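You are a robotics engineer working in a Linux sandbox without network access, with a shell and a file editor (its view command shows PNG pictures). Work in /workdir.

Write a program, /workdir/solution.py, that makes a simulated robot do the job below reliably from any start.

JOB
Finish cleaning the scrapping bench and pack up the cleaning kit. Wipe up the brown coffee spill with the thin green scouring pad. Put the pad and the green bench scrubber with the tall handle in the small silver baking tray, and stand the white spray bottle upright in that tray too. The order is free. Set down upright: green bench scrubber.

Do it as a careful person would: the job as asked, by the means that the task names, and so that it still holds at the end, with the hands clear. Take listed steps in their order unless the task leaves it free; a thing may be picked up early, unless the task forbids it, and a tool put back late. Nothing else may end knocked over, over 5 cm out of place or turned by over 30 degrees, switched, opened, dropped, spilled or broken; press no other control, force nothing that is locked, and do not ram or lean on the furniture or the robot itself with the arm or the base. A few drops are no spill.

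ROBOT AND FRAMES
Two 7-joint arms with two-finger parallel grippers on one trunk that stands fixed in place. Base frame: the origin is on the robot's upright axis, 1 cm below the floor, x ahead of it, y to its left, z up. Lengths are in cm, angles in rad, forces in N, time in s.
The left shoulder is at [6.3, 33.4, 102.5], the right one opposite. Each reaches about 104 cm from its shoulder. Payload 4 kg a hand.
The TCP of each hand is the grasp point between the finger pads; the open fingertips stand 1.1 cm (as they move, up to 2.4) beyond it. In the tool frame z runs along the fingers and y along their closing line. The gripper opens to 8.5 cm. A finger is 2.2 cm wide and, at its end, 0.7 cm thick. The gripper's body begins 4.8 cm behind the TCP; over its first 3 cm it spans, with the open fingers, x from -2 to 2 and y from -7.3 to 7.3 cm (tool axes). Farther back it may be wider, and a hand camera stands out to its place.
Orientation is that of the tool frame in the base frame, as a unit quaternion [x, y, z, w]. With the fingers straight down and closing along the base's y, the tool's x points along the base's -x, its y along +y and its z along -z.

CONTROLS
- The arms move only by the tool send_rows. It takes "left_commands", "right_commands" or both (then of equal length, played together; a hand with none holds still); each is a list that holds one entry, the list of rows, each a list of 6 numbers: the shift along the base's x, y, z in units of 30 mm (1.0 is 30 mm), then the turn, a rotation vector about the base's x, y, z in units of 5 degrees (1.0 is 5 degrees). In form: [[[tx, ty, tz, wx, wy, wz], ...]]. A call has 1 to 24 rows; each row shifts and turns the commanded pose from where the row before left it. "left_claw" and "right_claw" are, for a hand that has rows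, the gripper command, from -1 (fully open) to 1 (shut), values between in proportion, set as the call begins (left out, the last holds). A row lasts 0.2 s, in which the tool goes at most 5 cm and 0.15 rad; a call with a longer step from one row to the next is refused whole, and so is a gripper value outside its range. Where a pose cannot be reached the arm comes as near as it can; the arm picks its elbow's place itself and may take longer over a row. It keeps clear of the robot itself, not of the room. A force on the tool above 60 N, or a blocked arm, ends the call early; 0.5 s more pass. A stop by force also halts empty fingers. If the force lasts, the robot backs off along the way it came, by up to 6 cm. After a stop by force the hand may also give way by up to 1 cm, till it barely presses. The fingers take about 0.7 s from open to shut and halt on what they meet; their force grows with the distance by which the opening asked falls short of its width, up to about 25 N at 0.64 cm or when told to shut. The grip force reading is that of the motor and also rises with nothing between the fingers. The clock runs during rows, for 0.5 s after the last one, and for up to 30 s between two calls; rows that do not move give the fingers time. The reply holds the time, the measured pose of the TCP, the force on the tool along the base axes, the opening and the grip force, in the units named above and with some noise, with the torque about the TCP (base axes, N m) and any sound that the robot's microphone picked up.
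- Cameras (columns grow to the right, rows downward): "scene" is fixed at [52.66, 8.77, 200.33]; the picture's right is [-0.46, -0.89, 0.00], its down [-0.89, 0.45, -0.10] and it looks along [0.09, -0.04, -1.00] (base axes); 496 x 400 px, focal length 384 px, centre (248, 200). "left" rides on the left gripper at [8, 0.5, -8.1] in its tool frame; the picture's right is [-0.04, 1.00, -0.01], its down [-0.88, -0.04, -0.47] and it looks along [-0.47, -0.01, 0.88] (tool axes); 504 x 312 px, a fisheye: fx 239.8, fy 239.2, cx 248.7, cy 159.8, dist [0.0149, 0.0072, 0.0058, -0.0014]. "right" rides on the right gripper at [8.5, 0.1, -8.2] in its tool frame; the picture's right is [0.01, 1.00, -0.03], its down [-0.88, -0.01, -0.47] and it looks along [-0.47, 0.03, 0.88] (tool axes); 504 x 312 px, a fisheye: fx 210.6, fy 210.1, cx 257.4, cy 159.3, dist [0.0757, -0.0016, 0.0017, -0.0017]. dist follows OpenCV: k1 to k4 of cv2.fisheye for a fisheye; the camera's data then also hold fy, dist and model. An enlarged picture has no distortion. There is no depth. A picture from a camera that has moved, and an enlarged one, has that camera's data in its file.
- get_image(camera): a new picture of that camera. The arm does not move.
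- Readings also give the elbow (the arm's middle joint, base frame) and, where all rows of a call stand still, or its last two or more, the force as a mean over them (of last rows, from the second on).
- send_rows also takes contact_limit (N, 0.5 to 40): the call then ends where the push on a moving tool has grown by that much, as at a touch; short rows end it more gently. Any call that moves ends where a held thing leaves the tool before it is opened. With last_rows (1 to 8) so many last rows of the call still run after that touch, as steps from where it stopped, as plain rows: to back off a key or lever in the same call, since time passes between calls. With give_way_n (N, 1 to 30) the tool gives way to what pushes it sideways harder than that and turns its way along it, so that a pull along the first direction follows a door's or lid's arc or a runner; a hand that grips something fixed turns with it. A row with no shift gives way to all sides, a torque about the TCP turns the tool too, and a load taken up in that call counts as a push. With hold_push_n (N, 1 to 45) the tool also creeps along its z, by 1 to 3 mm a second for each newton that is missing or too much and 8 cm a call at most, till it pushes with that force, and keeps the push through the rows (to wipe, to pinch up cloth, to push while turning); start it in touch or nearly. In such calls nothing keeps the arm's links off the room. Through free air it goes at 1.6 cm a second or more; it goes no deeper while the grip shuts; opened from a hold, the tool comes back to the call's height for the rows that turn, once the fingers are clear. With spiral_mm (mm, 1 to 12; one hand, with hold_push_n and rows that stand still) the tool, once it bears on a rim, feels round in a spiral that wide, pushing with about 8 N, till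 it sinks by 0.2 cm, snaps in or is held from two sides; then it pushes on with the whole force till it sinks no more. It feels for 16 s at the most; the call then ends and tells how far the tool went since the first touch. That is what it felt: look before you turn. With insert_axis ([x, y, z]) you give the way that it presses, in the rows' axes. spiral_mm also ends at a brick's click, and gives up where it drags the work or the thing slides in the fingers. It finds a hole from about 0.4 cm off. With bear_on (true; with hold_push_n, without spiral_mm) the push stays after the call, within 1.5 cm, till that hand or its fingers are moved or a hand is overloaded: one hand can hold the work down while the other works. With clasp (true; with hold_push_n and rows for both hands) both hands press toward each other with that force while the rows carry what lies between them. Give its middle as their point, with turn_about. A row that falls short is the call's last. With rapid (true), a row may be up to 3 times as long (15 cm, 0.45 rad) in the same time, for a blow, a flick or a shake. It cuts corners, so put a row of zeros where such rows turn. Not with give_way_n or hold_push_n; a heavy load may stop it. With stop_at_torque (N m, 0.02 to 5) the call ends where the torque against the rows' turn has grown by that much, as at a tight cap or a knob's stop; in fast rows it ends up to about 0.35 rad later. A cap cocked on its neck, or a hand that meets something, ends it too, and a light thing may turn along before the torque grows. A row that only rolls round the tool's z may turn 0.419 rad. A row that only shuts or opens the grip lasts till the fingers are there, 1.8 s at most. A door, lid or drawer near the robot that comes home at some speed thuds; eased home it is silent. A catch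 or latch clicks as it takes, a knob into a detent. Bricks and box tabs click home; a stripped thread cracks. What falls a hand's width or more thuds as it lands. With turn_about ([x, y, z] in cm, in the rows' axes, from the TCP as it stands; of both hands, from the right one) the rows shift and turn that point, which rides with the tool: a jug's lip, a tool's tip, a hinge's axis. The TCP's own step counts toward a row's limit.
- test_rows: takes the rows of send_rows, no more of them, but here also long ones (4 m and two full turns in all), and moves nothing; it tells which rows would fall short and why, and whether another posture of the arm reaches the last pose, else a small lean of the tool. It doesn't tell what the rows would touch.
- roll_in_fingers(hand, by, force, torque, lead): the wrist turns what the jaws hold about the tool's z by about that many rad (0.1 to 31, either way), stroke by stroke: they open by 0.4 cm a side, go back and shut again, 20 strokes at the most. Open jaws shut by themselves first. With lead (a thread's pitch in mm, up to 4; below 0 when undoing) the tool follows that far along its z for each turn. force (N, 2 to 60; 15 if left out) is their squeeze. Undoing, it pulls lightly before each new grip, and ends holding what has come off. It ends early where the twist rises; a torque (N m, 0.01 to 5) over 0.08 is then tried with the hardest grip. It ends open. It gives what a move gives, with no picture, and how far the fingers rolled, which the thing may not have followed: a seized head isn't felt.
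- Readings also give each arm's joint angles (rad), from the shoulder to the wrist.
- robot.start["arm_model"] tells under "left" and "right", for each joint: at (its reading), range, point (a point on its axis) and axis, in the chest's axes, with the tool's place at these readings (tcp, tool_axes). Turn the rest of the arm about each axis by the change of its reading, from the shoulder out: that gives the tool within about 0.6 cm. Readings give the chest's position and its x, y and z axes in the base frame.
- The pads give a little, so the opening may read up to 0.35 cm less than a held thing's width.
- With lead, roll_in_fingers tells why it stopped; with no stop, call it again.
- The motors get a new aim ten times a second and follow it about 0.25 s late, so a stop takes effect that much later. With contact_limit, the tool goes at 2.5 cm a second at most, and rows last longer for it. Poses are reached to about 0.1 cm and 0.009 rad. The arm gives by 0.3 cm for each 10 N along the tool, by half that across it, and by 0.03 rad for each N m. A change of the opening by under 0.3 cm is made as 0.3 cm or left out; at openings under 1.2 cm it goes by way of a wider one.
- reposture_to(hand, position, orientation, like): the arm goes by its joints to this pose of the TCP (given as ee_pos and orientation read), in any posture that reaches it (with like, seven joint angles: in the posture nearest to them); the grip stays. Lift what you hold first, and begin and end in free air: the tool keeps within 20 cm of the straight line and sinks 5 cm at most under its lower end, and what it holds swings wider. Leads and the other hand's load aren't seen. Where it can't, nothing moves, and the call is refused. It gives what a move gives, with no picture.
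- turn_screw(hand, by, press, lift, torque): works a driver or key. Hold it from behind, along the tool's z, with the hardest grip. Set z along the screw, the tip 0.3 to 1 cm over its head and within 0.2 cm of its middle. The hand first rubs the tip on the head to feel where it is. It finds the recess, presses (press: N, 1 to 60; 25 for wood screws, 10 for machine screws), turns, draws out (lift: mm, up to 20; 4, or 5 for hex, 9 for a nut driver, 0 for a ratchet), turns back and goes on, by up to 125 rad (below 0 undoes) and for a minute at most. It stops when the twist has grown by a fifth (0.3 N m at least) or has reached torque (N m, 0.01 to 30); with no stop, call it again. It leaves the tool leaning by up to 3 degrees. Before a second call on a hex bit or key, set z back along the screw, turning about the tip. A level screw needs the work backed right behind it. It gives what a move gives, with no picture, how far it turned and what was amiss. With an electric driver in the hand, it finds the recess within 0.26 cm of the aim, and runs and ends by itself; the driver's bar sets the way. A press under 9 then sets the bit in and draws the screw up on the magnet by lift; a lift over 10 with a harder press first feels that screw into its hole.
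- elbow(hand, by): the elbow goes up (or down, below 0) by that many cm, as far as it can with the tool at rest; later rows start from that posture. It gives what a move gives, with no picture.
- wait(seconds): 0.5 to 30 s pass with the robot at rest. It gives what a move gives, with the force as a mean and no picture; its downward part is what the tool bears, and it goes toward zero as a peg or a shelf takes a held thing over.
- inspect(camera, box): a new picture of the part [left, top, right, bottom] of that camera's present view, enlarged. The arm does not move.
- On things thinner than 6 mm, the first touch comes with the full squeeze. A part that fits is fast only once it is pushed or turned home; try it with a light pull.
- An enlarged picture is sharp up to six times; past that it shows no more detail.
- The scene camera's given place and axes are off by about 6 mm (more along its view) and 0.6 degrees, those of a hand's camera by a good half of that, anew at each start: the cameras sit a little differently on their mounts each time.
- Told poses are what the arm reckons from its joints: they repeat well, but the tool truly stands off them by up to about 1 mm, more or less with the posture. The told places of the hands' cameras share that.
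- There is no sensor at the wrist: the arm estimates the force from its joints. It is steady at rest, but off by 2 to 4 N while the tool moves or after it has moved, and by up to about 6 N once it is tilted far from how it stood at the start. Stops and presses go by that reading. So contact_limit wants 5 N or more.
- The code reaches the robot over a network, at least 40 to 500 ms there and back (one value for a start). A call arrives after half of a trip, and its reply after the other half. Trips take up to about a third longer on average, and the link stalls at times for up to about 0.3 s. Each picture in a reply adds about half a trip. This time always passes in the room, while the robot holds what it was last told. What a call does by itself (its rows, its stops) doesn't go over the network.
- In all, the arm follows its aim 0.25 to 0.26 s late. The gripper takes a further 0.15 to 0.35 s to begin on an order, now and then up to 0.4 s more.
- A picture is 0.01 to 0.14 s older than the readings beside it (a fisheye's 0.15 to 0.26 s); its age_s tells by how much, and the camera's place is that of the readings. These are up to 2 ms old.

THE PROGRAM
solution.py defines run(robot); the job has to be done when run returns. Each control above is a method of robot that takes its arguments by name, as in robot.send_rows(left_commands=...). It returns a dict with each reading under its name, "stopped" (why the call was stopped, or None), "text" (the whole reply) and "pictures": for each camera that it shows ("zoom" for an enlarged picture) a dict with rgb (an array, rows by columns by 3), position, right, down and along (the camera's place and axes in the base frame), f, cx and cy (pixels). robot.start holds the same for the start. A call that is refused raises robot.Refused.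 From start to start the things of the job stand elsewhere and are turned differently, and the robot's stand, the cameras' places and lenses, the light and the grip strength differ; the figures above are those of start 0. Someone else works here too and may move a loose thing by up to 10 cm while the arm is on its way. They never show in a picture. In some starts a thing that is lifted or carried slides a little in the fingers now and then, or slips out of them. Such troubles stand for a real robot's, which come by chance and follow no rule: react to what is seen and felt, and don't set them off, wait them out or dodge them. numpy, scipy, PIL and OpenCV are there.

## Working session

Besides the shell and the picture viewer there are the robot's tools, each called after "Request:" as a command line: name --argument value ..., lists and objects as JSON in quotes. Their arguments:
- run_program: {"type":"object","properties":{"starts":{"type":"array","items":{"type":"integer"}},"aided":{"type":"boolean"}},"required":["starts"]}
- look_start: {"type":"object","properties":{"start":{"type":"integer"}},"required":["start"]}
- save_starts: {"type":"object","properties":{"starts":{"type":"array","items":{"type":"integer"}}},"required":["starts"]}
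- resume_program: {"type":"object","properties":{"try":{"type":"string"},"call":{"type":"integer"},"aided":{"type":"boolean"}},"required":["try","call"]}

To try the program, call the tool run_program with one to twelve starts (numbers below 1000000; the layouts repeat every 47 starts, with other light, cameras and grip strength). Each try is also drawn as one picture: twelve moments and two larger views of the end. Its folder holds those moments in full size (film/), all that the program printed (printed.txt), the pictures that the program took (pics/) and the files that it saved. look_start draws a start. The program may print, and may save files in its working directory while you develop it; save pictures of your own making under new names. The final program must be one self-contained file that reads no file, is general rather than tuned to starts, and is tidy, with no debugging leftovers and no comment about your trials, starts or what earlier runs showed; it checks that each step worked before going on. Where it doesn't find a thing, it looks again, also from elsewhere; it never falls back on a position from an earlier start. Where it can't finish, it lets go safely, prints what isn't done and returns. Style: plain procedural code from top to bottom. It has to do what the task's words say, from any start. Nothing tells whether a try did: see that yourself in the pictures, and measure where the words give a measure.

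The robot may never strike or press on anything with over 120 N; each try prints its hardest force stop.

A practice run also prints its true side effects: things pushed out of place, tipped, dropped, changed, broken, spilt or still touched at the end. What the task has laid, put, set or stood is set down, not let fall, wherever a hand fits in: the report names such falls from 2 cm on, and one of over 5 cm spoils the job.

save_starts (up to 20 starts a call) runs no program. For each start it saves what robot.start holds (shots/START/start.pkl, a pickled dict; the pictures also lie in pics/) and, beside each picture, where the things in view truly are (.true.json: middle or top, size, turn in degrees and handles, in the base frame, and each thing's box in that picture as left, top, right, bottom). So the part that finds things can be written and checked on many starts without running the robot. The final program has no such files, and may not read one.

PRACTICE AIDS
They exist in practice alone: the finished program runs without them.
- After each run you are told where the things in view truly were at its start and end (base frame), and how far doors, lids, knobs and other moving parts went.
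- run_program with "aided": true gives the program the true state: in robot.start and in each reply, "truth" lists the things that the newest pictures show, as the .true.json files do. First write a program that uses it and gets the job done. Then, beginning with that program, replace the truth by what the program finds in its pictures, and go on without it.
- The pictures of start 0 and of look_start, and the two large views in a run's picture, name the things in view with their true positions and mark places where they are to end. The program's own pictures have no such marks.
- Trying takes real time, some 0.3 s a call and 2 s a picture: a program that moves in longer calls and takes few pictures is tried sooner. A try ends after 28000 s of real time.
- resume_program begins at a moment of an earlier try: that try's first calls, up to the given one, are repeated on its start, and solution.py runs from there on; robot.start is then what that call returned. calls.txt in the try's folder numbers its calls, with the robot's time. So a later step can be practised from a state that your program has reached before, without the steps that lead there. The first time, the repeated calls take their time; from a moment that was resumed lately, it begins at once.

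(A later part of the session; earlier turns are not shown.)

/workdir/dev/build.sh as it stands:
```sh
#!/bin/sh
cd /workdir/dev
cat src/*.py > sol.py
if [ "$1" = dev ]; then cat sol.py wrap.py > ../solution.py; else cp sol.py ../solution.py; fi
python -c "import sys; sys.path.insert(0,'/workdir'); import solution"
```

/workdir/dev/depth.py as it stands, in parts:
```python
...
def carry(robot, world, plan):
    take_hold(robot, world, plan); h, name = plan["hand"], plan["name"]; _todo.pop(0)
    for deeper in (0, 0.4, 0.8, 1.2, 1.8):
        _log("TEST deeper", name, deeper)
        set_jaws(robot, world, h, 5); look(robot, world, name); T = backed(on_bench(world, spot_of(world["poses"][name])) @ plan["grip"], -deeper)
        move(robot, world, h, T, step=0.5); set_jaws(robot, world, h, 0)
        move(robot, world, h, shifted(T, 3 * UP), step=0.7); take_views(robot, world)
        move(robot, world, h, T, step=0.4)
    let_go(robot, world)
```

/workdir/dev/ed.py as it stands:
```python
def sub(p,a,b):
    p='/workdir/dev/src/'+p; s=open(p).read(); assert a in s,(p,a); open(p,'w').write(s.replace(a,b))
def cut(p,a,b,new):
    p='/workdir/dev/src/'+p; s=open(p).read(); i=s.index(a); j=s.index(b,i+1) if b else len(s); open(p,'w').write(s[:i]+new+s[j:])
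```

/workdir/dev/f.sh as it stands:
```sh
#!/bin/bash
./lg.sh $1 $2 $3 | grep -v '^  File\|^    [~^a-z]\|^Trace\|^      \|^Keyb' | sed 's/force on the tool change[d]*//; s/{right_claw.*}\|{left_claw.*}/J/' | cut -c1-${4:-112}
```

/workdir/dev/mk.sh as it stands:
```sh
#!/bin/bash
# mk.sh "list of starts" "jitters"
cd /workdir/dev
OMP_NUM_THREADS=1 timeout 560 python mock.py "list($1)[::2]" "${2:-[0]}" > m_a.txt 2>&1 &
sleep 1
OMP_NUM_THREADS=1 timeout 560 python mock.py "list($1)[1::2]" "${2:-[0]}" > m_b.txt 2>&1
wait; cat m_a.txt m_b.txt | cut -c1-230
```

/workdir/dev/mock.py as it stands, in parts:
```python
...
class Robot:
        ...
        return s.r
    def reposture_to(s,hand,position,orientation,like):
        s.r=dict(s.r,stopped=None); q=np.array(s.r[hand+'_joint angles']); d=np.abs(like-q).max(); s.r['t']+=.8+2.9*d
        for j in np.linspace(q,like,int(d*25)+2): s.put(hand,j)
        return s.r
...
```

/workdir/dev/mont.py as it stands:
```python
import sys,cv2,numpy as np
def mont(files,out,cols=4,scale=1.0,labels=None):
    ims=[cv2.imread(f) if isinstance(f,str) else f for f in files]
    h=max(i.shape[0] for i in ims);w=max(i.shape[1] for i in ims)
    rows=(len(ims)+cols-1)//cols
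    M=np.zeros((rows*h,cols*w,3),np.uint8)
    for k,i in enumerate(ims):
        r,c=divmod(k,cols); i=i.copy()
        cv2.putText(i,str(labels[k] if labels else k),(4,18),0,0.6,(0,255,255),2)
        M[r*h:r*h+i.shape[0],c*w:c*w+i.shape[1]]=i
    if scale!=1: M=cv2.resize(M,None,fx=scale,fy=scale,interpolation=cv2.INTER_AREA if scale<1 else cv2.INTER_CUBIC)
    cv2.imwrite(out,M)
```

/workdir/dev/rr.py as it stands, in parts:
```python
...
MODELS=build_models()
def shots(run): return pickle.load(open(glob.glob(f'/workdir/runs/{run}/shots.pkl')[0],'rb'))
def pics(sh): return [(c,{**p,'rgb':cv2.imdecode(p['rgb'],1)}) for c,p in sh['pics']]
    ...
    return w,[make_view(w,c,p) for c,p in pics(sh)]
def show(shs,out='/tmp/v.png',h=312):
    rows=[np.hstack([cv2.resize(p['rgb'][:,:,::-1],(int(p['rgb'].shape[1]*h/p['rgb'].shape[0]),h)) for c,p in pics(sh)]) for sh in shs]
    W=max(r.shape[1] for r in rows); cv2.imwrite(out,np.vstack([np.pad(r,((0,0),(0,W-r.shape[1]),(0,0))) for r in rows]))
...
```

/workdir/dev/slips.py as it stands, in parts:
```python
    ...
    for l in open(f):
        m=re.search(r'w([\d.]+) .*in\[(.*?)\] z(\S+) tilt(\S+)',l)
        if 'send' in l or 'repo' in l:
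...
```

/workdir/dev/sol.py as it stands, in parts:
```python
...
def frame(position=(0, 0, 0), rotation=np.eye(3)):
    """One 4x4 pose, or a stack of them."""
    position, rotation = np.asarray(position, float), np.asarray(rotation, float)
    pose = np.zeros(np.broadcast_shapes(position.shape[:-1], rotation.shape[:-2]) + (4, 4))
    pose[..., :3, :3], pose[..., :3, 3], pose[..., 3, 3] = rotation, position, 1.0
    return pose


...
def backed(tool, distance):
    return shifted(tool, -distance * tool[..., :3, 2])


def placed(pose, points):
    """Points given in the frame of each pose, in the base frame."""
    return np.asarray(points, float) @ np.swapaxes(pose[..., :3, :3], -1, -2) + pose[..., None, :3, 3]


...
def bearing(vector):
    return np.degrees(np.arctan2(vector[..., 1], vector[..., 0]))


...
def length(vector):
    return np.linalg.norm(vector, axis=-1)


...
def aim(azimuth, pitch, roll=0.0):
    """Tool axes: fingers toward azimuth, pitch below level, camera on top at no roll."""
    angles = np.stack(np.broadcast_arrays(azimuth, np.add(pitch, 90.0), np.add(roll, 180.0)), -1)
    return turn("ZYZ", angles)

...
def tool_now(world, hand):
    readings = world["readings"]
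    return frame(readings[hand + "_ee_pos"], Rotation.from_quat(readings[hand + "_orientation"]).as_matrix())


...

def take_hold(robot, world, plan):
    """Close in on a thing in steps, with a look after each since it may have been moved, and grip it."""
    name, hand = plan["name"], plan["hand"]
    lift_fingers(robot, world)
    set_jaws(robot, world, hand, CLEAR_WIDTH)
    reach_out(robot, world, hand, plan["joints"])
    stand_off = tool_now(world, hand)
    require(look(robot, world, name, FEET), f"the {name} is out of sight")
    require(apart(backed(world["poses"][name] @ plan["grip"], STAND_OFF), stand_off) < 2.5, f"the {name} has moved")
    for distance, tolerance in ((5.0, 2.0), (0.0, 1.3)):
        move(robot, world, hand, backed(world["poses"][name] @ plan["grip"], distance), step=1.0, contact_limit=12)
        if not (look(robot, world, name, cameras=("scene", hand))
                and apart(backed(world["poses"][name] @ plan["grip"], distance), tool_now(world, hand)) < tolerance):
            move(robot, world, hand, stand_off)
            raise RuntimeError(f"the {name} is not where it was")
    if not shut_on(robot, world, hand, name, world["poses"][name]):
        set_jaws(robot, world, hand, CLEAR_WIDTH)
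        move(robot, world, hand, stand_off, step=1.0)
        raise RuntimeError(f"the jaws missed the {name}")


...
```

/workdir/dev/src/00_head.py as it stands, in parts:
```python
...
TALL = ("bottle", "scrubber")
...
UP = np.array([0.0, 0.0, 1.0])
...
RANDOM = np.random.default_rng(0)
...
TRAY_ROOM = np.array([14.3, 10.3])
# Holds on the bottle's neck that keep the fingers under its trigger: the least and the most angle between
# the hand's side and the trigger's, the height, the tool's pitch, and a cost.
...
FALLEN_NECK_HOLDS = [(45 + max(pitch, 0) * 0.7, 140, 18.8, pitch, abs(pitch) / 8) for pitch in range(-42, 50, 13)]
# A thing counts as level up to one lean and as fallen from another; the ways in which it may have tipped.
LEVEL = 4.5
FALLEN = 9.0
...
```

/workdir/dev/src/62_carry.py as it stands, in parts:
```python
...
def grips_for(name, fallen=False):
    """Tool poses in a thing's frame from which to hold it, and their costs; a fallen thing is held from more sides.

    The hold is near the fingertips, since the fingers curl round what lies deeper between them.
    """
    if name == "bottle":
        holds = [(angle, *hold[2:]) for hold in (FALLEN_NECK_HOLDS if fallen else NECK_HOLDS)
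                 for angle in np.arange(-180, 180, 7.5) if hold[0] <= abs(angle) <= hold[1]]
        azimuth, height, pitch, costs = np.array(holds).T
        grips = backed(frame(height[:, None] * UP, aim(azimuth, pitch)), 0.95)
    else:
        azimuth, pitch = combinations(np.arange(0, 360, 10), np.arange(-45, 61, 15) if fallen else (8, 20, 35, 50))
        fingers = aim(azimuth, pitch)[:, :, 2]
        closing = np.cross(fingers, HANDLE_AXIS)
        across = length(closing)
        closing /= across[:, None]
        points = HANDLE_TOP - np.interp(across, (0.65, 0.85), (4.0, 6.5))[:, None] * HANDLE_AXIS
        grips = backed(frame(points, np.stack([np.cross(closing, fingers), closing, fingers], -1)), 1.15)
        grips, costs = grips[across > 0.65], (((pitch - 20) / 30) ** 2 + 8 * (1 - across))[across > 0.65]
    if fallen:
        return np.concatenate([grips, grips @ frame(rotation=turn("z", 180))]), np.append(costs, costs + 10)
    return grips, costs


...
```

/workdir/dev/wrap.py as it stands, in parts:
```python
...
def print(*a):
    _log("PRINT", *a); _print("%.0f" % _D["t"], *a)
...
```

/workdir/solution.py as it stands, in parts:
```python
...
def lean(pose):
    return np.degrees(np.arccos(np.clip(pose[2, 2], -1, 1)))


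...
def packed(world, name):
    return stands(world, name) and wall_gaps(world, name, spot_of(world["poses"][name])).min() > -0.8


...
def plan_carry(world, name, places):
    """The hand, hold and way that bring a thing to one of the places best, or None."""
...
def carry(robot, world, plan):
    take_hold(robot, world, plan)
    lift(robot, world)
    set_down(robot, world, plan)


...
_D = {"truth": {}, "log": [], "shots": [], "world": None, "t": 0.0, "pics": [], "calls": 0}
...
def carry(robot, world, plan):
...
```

```bash
cd /workdir/dev && cat > tq.py <<'EOF'
import re,glob
from rr import *
rows=[]
for f in sorted(glob.glob('/workdir/runs/026*/log.txt')):
    sh=pickle.load(open(f.replace('log.txt','shots.pkl'),'rb')); ims=[]
    for blk in open(f).read().split('TEST deeper')[1:]:
        L=[l for l in blk.split('\n') if ' send ' in l]; k=int(re.findall(r'views #(\d+)',blk)[1])
        g=[re.search(r'w([\d.]+) .*in\[(.*?)\] z(\S+) tilt(\S+)',l) for l in L[1:4]]; p=[np.array(m[2].split(),float) for m in g]
        print(f.split('/')[3][-2:],blk.split('\n')[0],'w',g[1][1],g[2][1],'shut',p[1]-p[0],'lift',p[2]-p[1],'tilt',g[1][4],g[2][4])
        h=sh[k]['world']['working']; ims.append(cv2.resize(dict(pics(sh[k]))[h]['rgb'][70:,120:390,::-1],(200,180)))
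    rows+= [np.hstack(ims[:5])]
rows.append(np.hstack(ims[5:10]))
cv2.imwrite('/tmp/v.png',np.vstack(rows))
EOF
python tq.py
```

```text
47  bottle 0 w 3.56 3.07 shut [0.1 0.  0.1] lift [-0.5  0.   0. ] tilt 0 0
47  bottle 0.4 w 4.03 2.96 shut [0.  0.1 0. ] lift [-1.7  0.   0.1] tilt 0 0
47  bottle 0.8 w 4.89 2.99 shut [ 0.   0.  -0.1] lift [-2.2 -0.1  0. ] tilt 0 0
47  bottle 1.2 w 4.45 2.96 shut [-0.1  0.2  0. ] lift [-2.   0.  -0.1] tilt 0 0
47  bottle 1.8 w 4.63 3.56 shut [0.  0.1 0. ] lift [-2.1 -0.1  0. ] tilt 0 0
47  scrubber 0 w 2.16 2.16 shut [0.1 0.1 0. ] lift [ 0.  -0.1  0. ] tilt 0 0
47  scrubber 0.4 w 2.16 2.16 shut [0.  0.1 0. ] lift [0. 0. 0.] tilt 0 0
47  scrubber 0.8 w 2.16 2.16 shut [-0.1  0.2  0. ] lift [0.  0.  0.1] tilt 0 0
47  scrubber 1.2 w 2.16 2.16 shut [ 0.   0.1 -0.1] lift [0.1 0.  0.1] tilt 0 0
47  scrubber 1.8 w 2.16 2.16 shut [0.  0.  0.1] lift [0. 0. 0.] tilt 0 0
49  bottle 0 w 3.04 3.04 shut [-0.2  0.2  0. ] lift [ 0.1 -0.1  0. ] tilt 1 1
49  bottle 0.4 w 3.04 3.04 shut [0.  0.2 0. ] lift [ 0.1 -0.1  0.1] tilt 0 1
49  bottle 0.8 w 3.04 3.04 shut [ 0.   0.2 -0.1] lift [ 0.  -0.1  0. ] tilt 1 1
49  bottle 1.2 w 2.99 2.99 shut [0.  0.1 0. ] lift [0. 0. 0.] tilt 0 1
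49  bottle 1.8 w 3.13 3.13 shut [0.  0.2 0.3] lift [0.1 0.  0.1] tilt 0 0
49  scrubber 0 w 2.16 0.00 shut [-0.1  0.1  0.1] lift [-1.2  0.   3.3] tilt 0 0
49  scrubber 0.4 w 2.16 2.16 shut [0.1 0.1 0. ] lift [0. 0. 0.] tilt 0 0
49  scrubber 0.8 w 2.16 2.16 shut [0.  0.1 0. ] lift [0. 0. 0.] tilt 0 0
49  scrubber 1.2 w 2.16 2.16 shut [0.  0.1 0. ] lift [0. 0. 0.] tilt 0 0
49  scrubber 1.8 w 2.12 2.16 shut [-0.1  0.1  0. ] lift [-2.6 -0.1  1.9] tilt 0 0
58  bottle 0 w 3.66 3.59 shut [0.  0.4 0. ] lift [-2.2 -1.  -2.2] tilt 1 16
58  bottle 0.4 w 5.14 3.18 shut [ 0.   0.  -0.1] lift [-3.2  0.3  0.8] tilt 4 2
58  bottle 0.8 w 3.96 3.89 shut [ 0.1 -0.5  0.2] lift [-2.6 -1.3 -2.9] tilt 4 20
58  bottle 1.2 w 4.92 4.74 shut [ 0.  -0.1  0. ] lift [-0.1  0.1  0. ] tilt 1 3
58  bottle 1.8 w 3.85 3.81 shut [-0.1 -0.6  0.1] lift [ 0.  -0.1  0.2] tilt 3 5
58  scrubber 0 w 2.18 2.18 shut [0. 0. 0.] lift [0. 0. 0.] tilt 0 1
58  scrubber 0.4 w 2.15 2.15 shut [0. 0. 0.] lift [0.1 0.  0. ] tilt 0 1
58  scrubber 0.8 w 2.15 2.15 shut [0. 0. 0.] lift [ 0.1 -0.1  0. ] tilt 0 0
58  scrubber 1.2 w 2.15 2.15 shut [0. 0. 0.] lift [0. 0. 0.] tilt 0 0
58  scrubber 1.8 w 2.15 2.15 shut [0.  0.1 0. ] lift [ 0.  -0.1  0. ] tilt 0 0
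65  bottle 0 w 3.00 3.00 shut [0.  0.  0.1] lift [0. 0. 0.] tilt 0 0
65  bottle 0.4 w 3.00 3.00 shut [ 0.  -0.1 -0.1] lift [0.  0.1 0. ] tilt 0 1
65  bottle 0.8 w 3.00 3.00 shut [0. 0. 0.] lift [ 0.  -0.1  0. ] tilt 0 0
65  bottle 1.2 w 3.00 3.00 shut [0. 0. 0.] lift [0. 0. 0.] tilt 0 0
65  bottle 1.8 w 3.00 3.00 shut [0.1 0.  0. ] lift [0. 0. 0.] tilt 0 1
65  scrubber 0 w 2.16 2.16 shut [0. 0. 0.] lift [0.  0.1 0.1] tilt 0 0
65  scrubber 0.4 w 2.20 2.20 shut [ 0.1  0.  -0.1] lift [0. 0. 0.] tilt 0 0
65  scrubber 0.8 w 2.16 2.16 shut [-0.1 -0.1  0. ] lift [0. 0. 0.] tilt 0 0
65  scrubber 1.2 w 2.16 2.16 shut [ 0.  -0.1  0.1] lift [ 0.  -0.1 -0.1] tilt 0 0
65  scrubber 1.8 w 2.16 2.16 shut [0. 0. 0.] lift [0.  0.1 0. ] tilt 0 0
```

View /tmp/v.png

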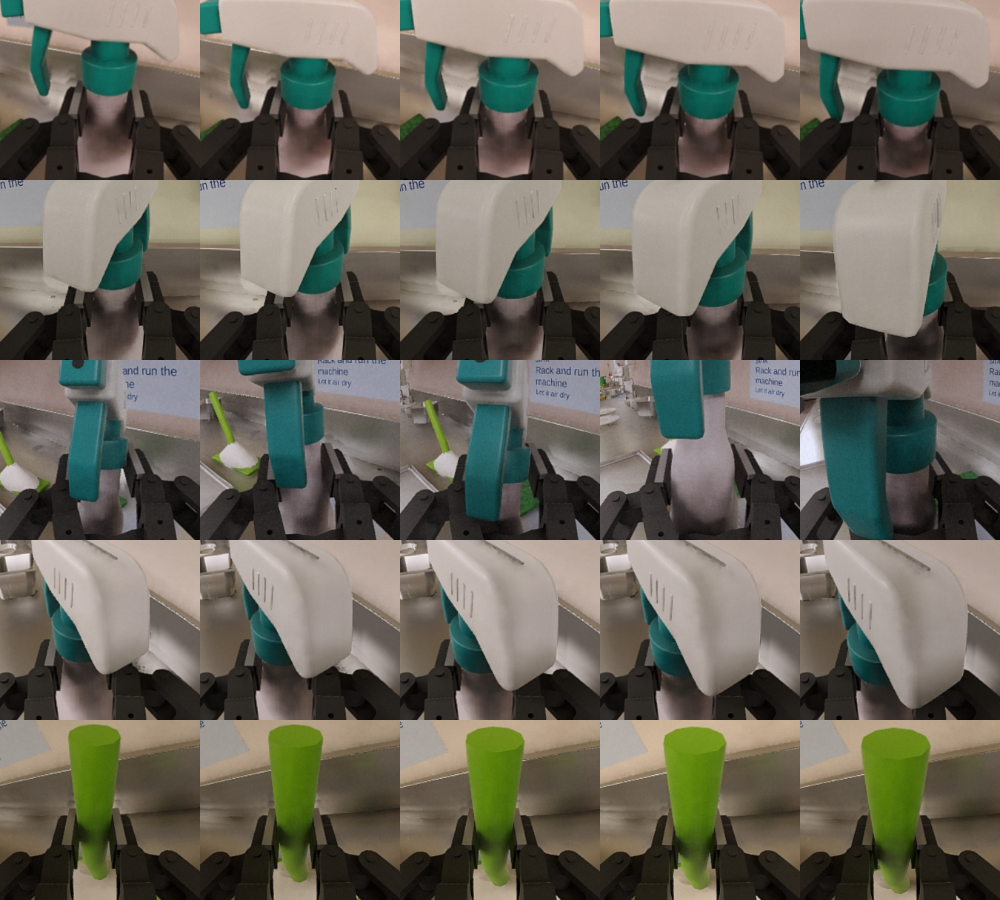

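```bash
cd /workdir/dev && cat > tq.py <<'EOF'
from ed import *
sub('62_carry.py','''    """Tool poses in a thing's frame from which to hold it, and their costs; a fallen thing is held from more sides.

    The hold is near the fingertips, since the fingers curl round what lies deeper between them.
    """
''','''    """Tool poses in a thing's frame from which to hold it, and their costs; a fallen thing is held from more sides."""
''')
sub('62_carry.py','''        azimuth, height, pitch, costs = np.array(holds).T
        grips = backed(frame(height[:, None] * UP, aim(azimuth, pitch)), 0.95)''','''        azimuth, height, pitch, short, costs = np.array(holds).T
        grips = backed(frame(height[:, None] * UP, aim(azimuth, pitch)), short[:, None])''')
sub('62_carry.py','''        grips = backed(frame(points, np.stack([np.cross(closing, fingers), closing, fingers], -1)), 1.15)
''','''        axes = np.stack([np.cross(closing, fingers), closing, fingers], -1)
        grips = backed(frame(points, axes), 1.15 if fallen else 0.2)
''')
cut('00_head.py',"# Holds on the bottle's neck","# A thing counts as level",'''# Holds on the bottle's neck that keep the fingers under its trigger: the least and the most angle between the
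# hand's side and the trigger's, the height, the tool's pitch, how far the TCP stays short of the neck, and a cost.
NECK_HOLDS = [(140, 180, 19.1, 0, 0.25, 0), (140, 180, 19.1, 10, 0.25, 0.5),
              (80, 135, 18.3, 0, 0.95, 3), (95, 135, 18.3, 10, 0.95, 3), (70, 100, 18.2, -8, 0.95, 4),
              (30, 65, 18.0, -16, 0.95, 7), (0, 25, 17.5, -8, 0.95, 4)]
FALLEN_NECK_HOLDS = [(45 + max(pitch, 0) * 0.7, 140, 18.8, pitch, 0.95, abs(pitch) / 8) for pitch in range(-42, 50, 13)]
''')
EOF
python tq.py; cat >> mock.py <<'EOF'
EOF
python - <<'EOF'
s=open('/workdir/dev/mock.py').read()
if 'def wait' not in s:
    s=s.replace("    def reposture_to(s,","    def wait(s,seconds): return s.r\n    def reposture_to(s,"); open('/workdir/dev/mock.py','w').write(s)
EOF
./mk.sh "range(30)" "[0]" | grep -v "gap[01].[0-9]  | \(pad:. \)\(bot:[lr0-9]* \|scr:. \)*Done"; ./f.sh 026_start58 15 50 130 | grep -v "^[0-9]* repo"
```

```text
3/0 t301 cpu12 pics95 drag71 gap1.2 LIMIT0.0 | pad:r bot:r22 scr:r Done
11/0 t281 cpu13 pics100 drag90 gap1.2 bot0.6 | pad:r bot:r22 scr:r Done
19/0 t273 cpu11 pics95 drag78 gap1.2 slide1.0 | pad:l bot:r142 scr:r Done
21/0 t305 cpu14 pics99 drag88 gap1.2 slide0.6 | pad:l bot:r142 scr:l Done
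    #1 bottle m0.71 [81.1 -15.4 16.2] err [0.6 0.1 0.4] yaw 0.2 
    #1 pad m0.70 [91.9 -4.4 -12.2] err [0.8 0.1 0.3] yaw -0.2 
    #1 scrubber m0.68 [89.1 17.1 -82.5] err [0.9 0.3 0.4] yaw -0.5 
    #1 tray [65.0 14.9 2.7] err [0.8 0.3 0.2] yaw -0.3 
16 send r 8 [76.6 -19.1 108.5] F[-4 -4 4] w5.99 {cl: 12}
    #2 bottle m0.66 [80.9 -15.4 15.9] err [0.5 0.1 0.4] yaw -0.1 
19 send r 5 [80.2 -15.9 109.1] F[-3 -3 3] w5.99 {cl: 12}
    #3 bottle m0.63 [80.8 -15.5 15.7] err [0.3 0.0 0.3] yaw -0.3 
22 send r 1 [80.2 -16.0 109.2] F[-4 -2 3] w3.63 J
22 TEST deeper bottle 0
23 send r 1 [80.2 -16.0 109.2] F[-3 -3 3] w5.00 J in[-4.2 -0.3 -0.3] z13.3 tilt0
    #4 bottle m0.65 [80.9 -15.6 14.9] err [0.4 -0.1 0.2] yaw -0.1 lean 0.2/0
27 send r 1 [80.1 -16.2 109.0] F[-2 -3 3] w5.00 in[-4.1 -0.5 -0.1] z13.3 tilt0
28 send r 1 [80.1 -16.2 109.1] F[-5 -2 5] w3.66 J in[-4.1 -0.1 -0.1] z13.3 tilt1
29 send r 5 [80.1 -16.1 112.2] F[-2 -3 -0] w3.59 in[-6.3 -1.1 -2.3] z14.0 tilt16
33 send r 8 [80.0 -15.8 112.2] F[-5 -2 33] w3.37 in[-6.1 -0.9 -2.4] z14.0 tilt16
33 TEST deeper bottle 0.4
34 send r 1 [80.1 -15.9 112.2] F[-4 -4 3] w5.00 J in[-6.1 -1.3 -2.9] z14.0 tilt14
    #6 bottle m0.67 [75.2 -16.7 19.3] err [0.4 -0.1 0.2] yaw -0.7 lean 13.8/14
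38 send r 13 [75.0 -17.1 106.9] F[-0 -0 13] w5.07 in[-1.7 -0.1 -0.6] z13.4 tilt4
39 send r 1 [75.0 -17.1 106.9] F[-2 -1 13] w5.14 J in[-1.7 -0.1 -0.7] z13.4 tilt4
40 send r 8 [74.9 -17.4 109.8] F[-2 -4 2] w3.18 STOP6 held thing left the tool; in[-4.9 0.2 0.1] z13.3 tilt2
44 send r 2 [74.9 -17.1 109.8] F[-2 -6 10] w3.26 in[-4.9 0.1 -0.1] z13.3 tilt3
44 TEST deeper bottle 0.8
45 send r 1 [74.9 -17.1 109.8] F[-3 -5 3] w4.96 J in[-4.9 0.8 -0.0] z13.3 tilt0
    #8 bottle m0.42 [76.1 -15.9 25.9] err [0.3 0.3 -1.5] yaw -6.1 lean 4.6/0
49 send r 4 [75.8 -15.9 108.5] F[-3 -4 5] w5.00 in[-3.4 0.6 -1.3] z13.3 tilt2
50 send r 1 [75.9 -16.0 108.5] F[-4 -4 4] w3.96 J in[-3.3 0.1 -1.1] z13.4 tilt4
```

```bash
cd /workdir/dev && cat > holds.py <<'EOF'
import re,glob,sys
from rr import *
out=[]
for run in sys.argv[1:]:
  for f in sorted(glob.glob(f'/workdir/runs/{run}_*/log.txt')):
    try: sh=pickle.load(open(f.replace('log.txt','shots.pkl'),'rb'))
    except Exception: continue
    for blk in open(f).read().split('take_hold')[1:]:
        blk=re.split('let_go|survey',blk)[0]
        g=re.findall(r'w([\d.]+) .*in\[(.*?)\] z(\S+) tilt(\S+)',blk); ks=re.findall(r'views #(\d+)',blk)
        if not g or len(ks)<4: continue
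        w=sh[int(ks[2])]['world']; T=tool_now(w,w['working']); G=np.linalg.inv(w['poses']['bottle'])@T
        if length(G[:2,3])>3: continue
        g=[x for x in g if float(x[0])<4.3]; P=np.array([x[1].split() for x in g],float); tr=sh[int(ks[2])]['truth']['bottle']; p0=placed(np.linalg.inv(T),[tr['centre']])[0]
        out.append((round(abs(bearing(G[:3,2]))),round(np.degrees(np.arcsin(-G[2,2]))),f.split('/')[3].replace('start',''),'h%.1f'%(T[2,3]-tr['centre'][2]+13.5),'w'+g[0][0],str((P-p0)[length(P-p0).argmax()].round(1)),max(int(x[3]) for x in g)))
for o in sorted(out): print(*o)
EOF
python holds.py 015 019 025
```

```text
8 -8 025_111 h17.4 w3.57 [-0.1  0.1  0.1] 2
22 -8 019_11 h17.4 w3.73 [-0.1  0.1  0.1] 1
22 -8 025_107 h17.5 w3.65 [-0.4 -0.2  0.1] 2
22 -8 025_94 h17.2 w3.81 [-0.5  0.1  0. ] 1
23 -8 019_25 h17.4 w3.74 [-0.3  0.1 -0. ] 1
23 -8 019_3 h17.5 w3.63 [-1.4 -0.1 -0.4] 6
82 0 019_10 h18.3 w3.08 [-1.4  0.1  1.6] 2
90 -8 025_106 h18.0 w3.12 [-0.6  0.1  0.2] 1
90 0 019_1 h18.4 w3.49 [-0.3 -0.   0.1] 0
90 0 025_99 h18.3 w3.12 [-0.5 -0.1  0. ] 1
97 10 019_14 h18.5 w3.07 [-0.5 -0.1  0.2] 1
97 10 025_103 h18.4 w3.07 [-0.6 -0.3  0.2] 1
98 0 025_100 h18.3 w3.07 [-0.5  0.1  0.1] 1
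98 10 019_27 h18.5 w3.09 [-0.6 -0.1  0.3] 1
105 0 019_15 h18.2 w3.09 [-0.5 -0.2  0.1] 1
112 -29 025_96 h14.3 w3.08 [-0.4 -0.   0.7] 43
120 10 019_22 h18.5 w3.24 [-2.3 -0.1  0.6] 2
120 10 019_29 h18.6 w3.43 [-0.2 -0.   0.4] 2
120 10 025_98 h18.4 w3.14 [-0.6  0.1  0.3] 1
127 10 025_101 h18.6 w3.12 [-0.3  0.1  0.3] 4
142 0 019_19 h19.3 w3.05 [-0.2  0.1  0.2] 5
143 0 019_21 h19.2 w3.04 [0.  0.1 0.1] 3
143 0 025_96 h19.1 w3.04 [  3.5 -15.   19.3] 91
143 10 025_96 h19.4 w3.04 [-0.   0.2  0.1] 1
172 0 025_102 h19.0 w3.01 [-0.1 -0.2  0.1] 2
172 10 025_110 h19.2 w3.04 [ 0.1 -0.1  0. ] 4
180 10 019_10 h19.3 w3.04 [-0.  -0.2  0.2] 1
```

```bash
cd /workdir/dev && cat > tq.py <<'EOF'
from ed import *
sub('00_head.py','''              (30, 65, 18.0, -16, 0.95, 7), (0, 25, 17.5, -8, 0.95, 4)]''','''              (30, 65, 18.0, -16, 0.95, 9), (10, 25, 17.5, -8, 0.95, 7), (0, 10, 17.7, -8, 0.95, 4)]''')
EOF
python tq.py; ./mk.sh "range(30)" "[0]" | grep -v "gap[01].[0-9]  | \(pad:. \)\(bot:[lr0-9]* \|scr:. \)*Done"; cat > again.py <<'EOF'


_LIMIT = 1100
_n = {"out": [], "rounds": 0}
def wipe_spill(robot, world):
    world["spill"] = world["spill"][:0]
_left, _next, _bench = left_to_do, next_step, bench_places
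def left_to_do(world):
    u = _left(world)
    if not u and _n["rounds"] < 2 and _D["t"] < 700:
        _n["rounds"] += 1; _n["out"] = list(TALL)
    return u or (["bottle"] if _n["out"] else [])
def next_step(robot, world, undone):
    _n["out"] = [n for n in _n["out"] if packed(world, n)]
    if not _n["out"] or any(lean(world["poses"][n]) > FALLEN for n in TALL): return _next(robot, world, undone)
    def bench_places(world, name):
        p, c = _bench(world, name); return p, c + RANDOM.uniform(0, 30, len(c)) * (not world["load"])
    plan = next(filter(None, (plan_carry(world, n, bench_places(world, n)) for n in _n["out"])))
    carry(robot, world, {**plan, "places": bench_places})
EOF
./build.sh dev; cat again.py >> ../solution.py
```

```text
3/0 t301 cpu13 pics95 drag71 gap1.2 LIMIT0.0 | pad:r bot:r22 scr:r Done
19/0 t273 cpu11 pics95 drag78 gap1.2 slide1.0 | pad:l bot:r142 scr:r Done
21/0 t305 cpu14 pics99 drag88 gap1.2 slide0.6 | pad:l bot:r142 scr:l Done
```

Request:
run_program --starts '[49,53,58,67,96,71,10,3]' --aided true

```text
start 49: the program ran to its end; ended at 984 s after 449 calls; force stops 0; side effects: none; picture: runs/027_start49/film.png
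truly, at the start (base frame, cm): scouring pad middle [80.4, 4.0, 91.9], turned -27.0 degrees; baking tray middle [62.3, 27.5, 92.4], turned 82.0 degrees; bench scrubber middle [92.8, 32.4, 101.6], turned 111.0 degrees; sanitiser bottle middle [89.2, -22.2, 104.9], turned 157.0 degrees
truly, at the end (base frame, cm): scouring pad middle [59.1, 34.3, 92.3], turned 82.0 degrees; baking tray middle [62.3, 27.5, 92.4], turned 82.0 degrees; bench scrubber middle [61.2, 19.9, 102.0], turned 173.0 degrees; sanitiser bottle middle [68.7, 33.0, 105.3], turned 83.0 degrees; sanitiser bottle trigger middle [68.2, 29.4, 114.3], turned to -0.0 degrees (shut 0.0, open 20.0)
truly, parts that move: sanitiser bottle trigger turns from 0 (shut) to 20 (open) degrees: -0 at the start, -0 to -0 on the way, -0 at the end
432 Trouble: the bottle slipped out of the fingers
981 Done: the spill is wiped up and the kit stands in the tray.
t 981 cpu 202

start 53: the program ran to its end; ended at 1087 s after 467 calls; force stops 0; side effects: none; picture: runs/027_start53/film.png
truly, at the start (base frame, cm): scouring pad middle [81.3, -21.3, 91.7], turned -103.0 degrees; baking tray middle [56.8, 26.1, 92.2], turned -81.0 degrees; bench scrubber middle [76.0, 26.4, 101.4], turned 94.0 degrees; sanitiser bottle middle [93.5, -15.1, 104.7], turned 126.0 degrees
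truly, at the end (base frame, cm): scouring pad middle [53.4, 20.0, 92.1], turned -82.0 degrees; baking tray middle [56.8, 26.1, 92.2], turned -81.0 degrees; bench scrubber middle [55.6, 34.5, 101.8], turned -171.0 degrees; sanitiser bottle middle [63.0, 20.8, 105.1], turned -81.0 degrees; sanitiser bottle trigger middle [62.5, 24.4, 114.1], turned to -0.0 degrees (shut 0.0, open 20.0)
truly, parts that move: sanitiser bottle trigger turns from 0 (shut) to 20 (open) degrees: -0 at the start, -0 to -0 on the way, -0 at the end; rinse tap lever turns from 0 (shut) to 60 (open) degrees: -0 at the start, -0 to -0 on the way, -0 at the end
750 Trouble: the bottle slipped out of the fingers
1084 Done: the spill is wiped up and the kit stands in the tray.
t 1084 cpu 212

start 58: the program ran to its end; ended at 772 s after 400 calls; force stops 0; side effects: none; picture: runs/027_start58/film.png
truly, at the start (base frame, cm): scouring pad middle [91.1, -4.5, 91.9], turned 168.0 degrees; baking tray middle [64.2, 14.6, 92.5], turned 3.0 degrees; bench scrubber middle [88.2, 16.8, 101.6], turned -82.0 degrees; sanitiser bottle middle [80.2, -15.6, 104.9], turned 16.0 degrees; sanitiser bottle trigger middle [76.6, -16.6, 114.0], turned to -0.0 degrees (shut 0.0, open 20.0)
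truly, at the end (base frame, cm): scouring pad middle [70.5, 10.4, 92.3], turned 179.0 degrees; baking tray middle [64.3, 14.6, 92.5], turned 3.0 degrees; bench scrubber middle [56.4, 14.4, 102.0], turned -88.0 degrees; sanitiser bottle middle [70.3, 20.0, 105.3], turned -177.0 degrees; sanitiser bottle trigger middle [74.0, 20.2, 114.4], turned to -0.0 degrees (shut 0.0, open 20.0)
truly, parts that move: sanitiser bottle trigger turns from 0 (shut) to 20 (open) degrees: -0 at the start, -0 to -0 on the way, -0 at the end
770 Done: the spill is wiped up and the kit stands in the tray.
t 770 cpu 179

start 67: the program ran to its end; ended at 751 s after 418 calls; force stops 0; side effects: none; picture: runs/027_start67/film.png
truly, at the start (base frame, cm): scouring pad middle [77.3, -8.5, 91.6], turned 146.0 degrees; baking tray middle [63.6, 30.6, 92.1], turned -74.0 degrees; bench scrubber middle [87.9, 45.9, 101.3], turned -110.0 degrees; sanitiser bottle middle [93.7, 8.1, 104.6], turned 178.0 degrees
truly, at the end (base frame, cm): scouring pad middle [61.4, 24.0, 92.0], turned 105.0 degrees; baking tray middle [63.6, 30.6, 92.1], turned -74.0 degrees; bench scrubber middle [61.2, 38.7, 101.7], turned -164.0 degrees; sanitiser bottle middle [70.9, 26.3, 105.0], turned -73.0 degrees; sanitiser bottle trigger middle [69.8, 29.8, 114.1], turned to -0.0 degrees (shut 0.0, open 20.0)
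truly, parts that move: sanitiser bottle trigger turns from 0 (shut) to 20 (open) degrees: -0 at the start, -0 to -0 on the way, -0 at the end; mug cupboard left door turns from 0 (shut) to 105 (open) degrees: 0 at the start, 0 to 0 on the way, 0 at the end
634 Trouble: there is no way to carry the scrubber
634 Trouble: there is no way to carry the scrubber
750 Done: the spill is wiped up and the kit stands in the tray.
t 750 cpu 195

start 96: the program ran to its end; ended at 754 s after 431 calls; force stops 0; side effects: none; picture: runs/027_start96/film.png
truly, at the start (base frame, cm): scouring pad middle [80.4, 4.0, 93.1], turned -27.0 degrees; baking tray middle [62.3, 27.5, 93.6], turned 82.0 degrees; bench scrubber middle [92.8, 32.4, 102.8], turned 111.0 degrees; sanitiser bottle middle [89.2, -22.2, 106.1], turned 157.0 degrees
truly, at the end (base frame, cm): scouring pad middle [59.0, 33.9, 93.5], turned 82.0 degrees; baking tray middle [62.3, 27.5, 93.6], turned 82.0 degrees; bench scrubber middle [61.3, 19.7, 103.2], turned 172.0 degrees; sanitiser bottle middle [68.8, 33.1, 106.5], turned 81.0 degrees; sanitiser bottle trigger middle [68.3, 29.4, 115.5], turned to -0.0 degrees (shut 0.0, open 20.0)
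truly, parts that move: mug cupboard right door turns from 0 (shut) to 105 (open) degrees: 0 at the start, 0 to 0 on the way, 0 at the end; sanitiser bottle trigger turns from 0 (shut) to 20 (open) degrees: -0 at the start, -0 to -0 on the way, -0 at the end
295 Trouble: the bottle slipped out of the fingers
753 Done: the spill is wiped up and the kit stands in the tray.
t 753 cpu 195

start 71: the program ran to its end; ended at 780 s after 452 calls; force stops 0; side effects: none; picture: runs/027_start71/film.png
truly, at the start (base frame, cm): scouring pad middle [82.9, -3.6, 91.7], turned 114.0 degrees; baking tray middle [52.5, 29.3, 92.3], turned -19.0 degrees; bench scrubber middle [85.2, 27.5, 101.4], turned 91.0 degrees; sanitiser bottle middle [99.8, -11.4, 104.8], turned -137.0 degrees
truly, at the end (base frame, cm): scouring pad middle [59.0, 31.5, 92.1], turned 161.0 degrees; baking tray middle [52.5, 29.3, 92.3], turned -19.0 degrees; bench scrubber middle [44.6, 32.0, 101.8], turned 70.0 degrees; sanitiser bottle middle [56.8, 21.9, 105.2], turned -19.0 degrees; sanitiser bottle trigger middle [53.3, 23.2, 114.2], turned to -0.0 degrees (shut 0.0, open 20.0)
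truly, parts that move: sanitiser bottle trigger turns from 0 (shut) to 20 (open) degrees: -0 at the start, -0 to -0 on the way, -0 at the end; rinse tap lever turns from 0 (shut) to 60 (open) degrees: -0 at the start, -0 to -0 on the way, -0 at the end
161 Trouble: the left arm was stopped on its way
779 Done: the spill is wiped up and the kit stands in the tray.
t 779 cpu 192

start 10: the program ran to its end; ended at 764 s after 434 calls; force stops 0; side effects: none; picture: runs/027_start10/film.png
truly, at the start (base frame, cm): scouring pad middle [76.2, -22.0, 91.8], turned 13.0 degrees; baking tray middle [63.5, 27.1, 92.3], turned 25.0 degrees; bench scrubber middle [84.5, -1.7, 101.5], turned 97.0 degrees; sanitiser bottle middle [98.1, -31.4, 104.8], turned -58.0 degrees
truly, at the end (base frame, cm): scouring pad middle [67.4, 33.6, 92.2], turned 27.0 degrees; baking tray middle [63.6, 27.1, 92.3], turned 25.0 degrees; bench scrubber middle [56.4, 23.9, 101.9], turned 115.0 degrees; sanitiser bottle middle [72.1, 25.1, 105.2], turned -153.0 degrees; sanitiser bottle trigger middle [75.4, 26.7, 114.2], turned to -0.0 degrees (shut 0.0, open 20.0)
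truly, parts that move: rinse tap lever turns from 0 (shut) to 60 (open) degrees: -0 at the start, -0 to -0 on the way, -0 at the end; sanitiser bottle trigger turns from 0 (shut) to 20 (open) degrees: -0 at the start, -0 to -0 on the way, -0 at the end
763 Done: the spill is wiped up and the kit stands in the tray.
t 763 cpu 194

start 3: the program ran to its end; ended at 701 s after 430 calls; force stops 0; side effects: none; picture: runs/027_start3/film.png
truly, at the start (base frame, cm): scouring pad middle [49.1, -73.5, 92.1], turned -89.0 degrees; baking tray middle [63.8, -29.0, 92.6], turned 155.0 degrees; bench scrubber middle [93.1, -36.6, 101.8], turned -20.0 degrees; sanitiser bottle middle [59.6, -86.2, 105.1], turned -33.0 degrees
truly, at the end (base frame, cm): scouring pad middle [71.5, -27.3, 92.4], turned -14.0 degrees; baking tray middle [64.1, -28.9, 92.6], turned 155.0 degrees; bench scrubber middle [56.6, -25.4, 102.2], turned 66.0 degrees; sanitiser bottle middle [67.4, -37.1, 105.5], turned -26.0 degrees; sanitiser bottle trigger middle [64.1, -35.4, 114.5], turned to -0.0 degrees (shut 0.0, open 20.0)
truly, parts that move: sanitiser bottle trigger turns from 0 (shut) to 20 (open) degrees: -0 at the start, -0 to -0 on the way, -0 at the end; cloth cupboard right door turns from 0 (shut) to 105 (open) degrees: 10 at the start, 10 to 10 on the way, 10 at the end; rinse tap lever turns from 0 (shut) to 60 (open) degrees: -0 at the start, -0 to -0 on the way, -0 at the end; mug cupboard right door turns from 0 (shut) to 105 (open) degrees: 0 at the start, 0 to 0 on the way, 0 at the end
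607 Trouble: there is no way to carry the scrubber
607 Trouble: there is no way to carry the scrubber
700 Done: the spill is wiped up and the kit stands in the tray.
t 700 cpu 183
```

```bash
cd /workdir/dev && ls && wc -l src/*.py && cat build.sh && cat f.sh && cat mk.sh
```

```text
again.py
base0.py
build.sh
calib.pkl
col.py
depth.py
drop.py
ed.py
ends.py
errs.py
f.sh
grasptab.py
hang.py
head0.py
holds.py
kin0.py
layouts.pkl
lg.sh
lib0.py
m0.png
m1.png
m_a.txt
m_b.txt
mk.sh
mock.py
mock0.py
mont.py
res.py
rr.py
shapefit.py
slips.py
sol.py
src
src_bak_0645
survey.pkl
survey_tail.py
t1.py
t10.py
t11.py
t12.py
t13.py
t14.py
t15.py
t16.py
t17.py
t18.py
t19.py
t2.py
t20.py
t3.py
t4.py
t5.py
t6.py
t7.py
t8.py
t9.py
tq.py
trayF.npy
trayprof.pkl
util.py
vis0.py
vis1.py
vis2.py
vis3.py
vis4.py
vis5.py
wrap.py
    97 src/00_head.py
    27 src/05_shapes.py
    86 src/10_geometry.py
    91 src/20_arms.py
    50 src/25_calls.py
   105 src/30_room.py
   116 src/40_travel.py
    74 src/50_cameras.py
   161 src/55_things.py
    98 src/57_lines.py
   112 src/58_look.py
   102 src/60_places.py
   408 src/62_carry.py
   165 src/65_slide.py
   173 src/70_pad.py
   100 src/90_run.py
  1965 total
#!/bin/sh
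cd /workdir/dev
cat src/*.py > sol.py
if [ "$1" = dev ]; then cat sol.py wrap.py > ../solution.py; else cp sol.py ../solution.py; fi
python -c "import sys; sys.path.insert(0,'/workdir'); import solution"
#!/bin/bash
./lg.sh $1 $2 $3 | grep -v '^  File\|^    [~^a-z]\|^Trace\|^      \|^Keyb' | sed 's/force on the tool change[d]*//; s/{right_claw.*}\|{left_claw.*}/J/' | cut -c1-${4:-112}
#!/bin/bash
# mk.sh "list of starts" "jitters"
cd /workdir/dev
OMP_NUM_THREADS=1 timeout 560 python mock.py "list($1)[::2]" "${2:-[0]}" > m_a.txt 2>&1 &
sleep 1
OMP_NUM_THREADS=1 timeout 560 python mock.py "list($1)[1::2]" "${2:-[0]}" > m_b.txt 2>&1
wait; cat m_a.txt m_b.txt | cut -c1-230
```

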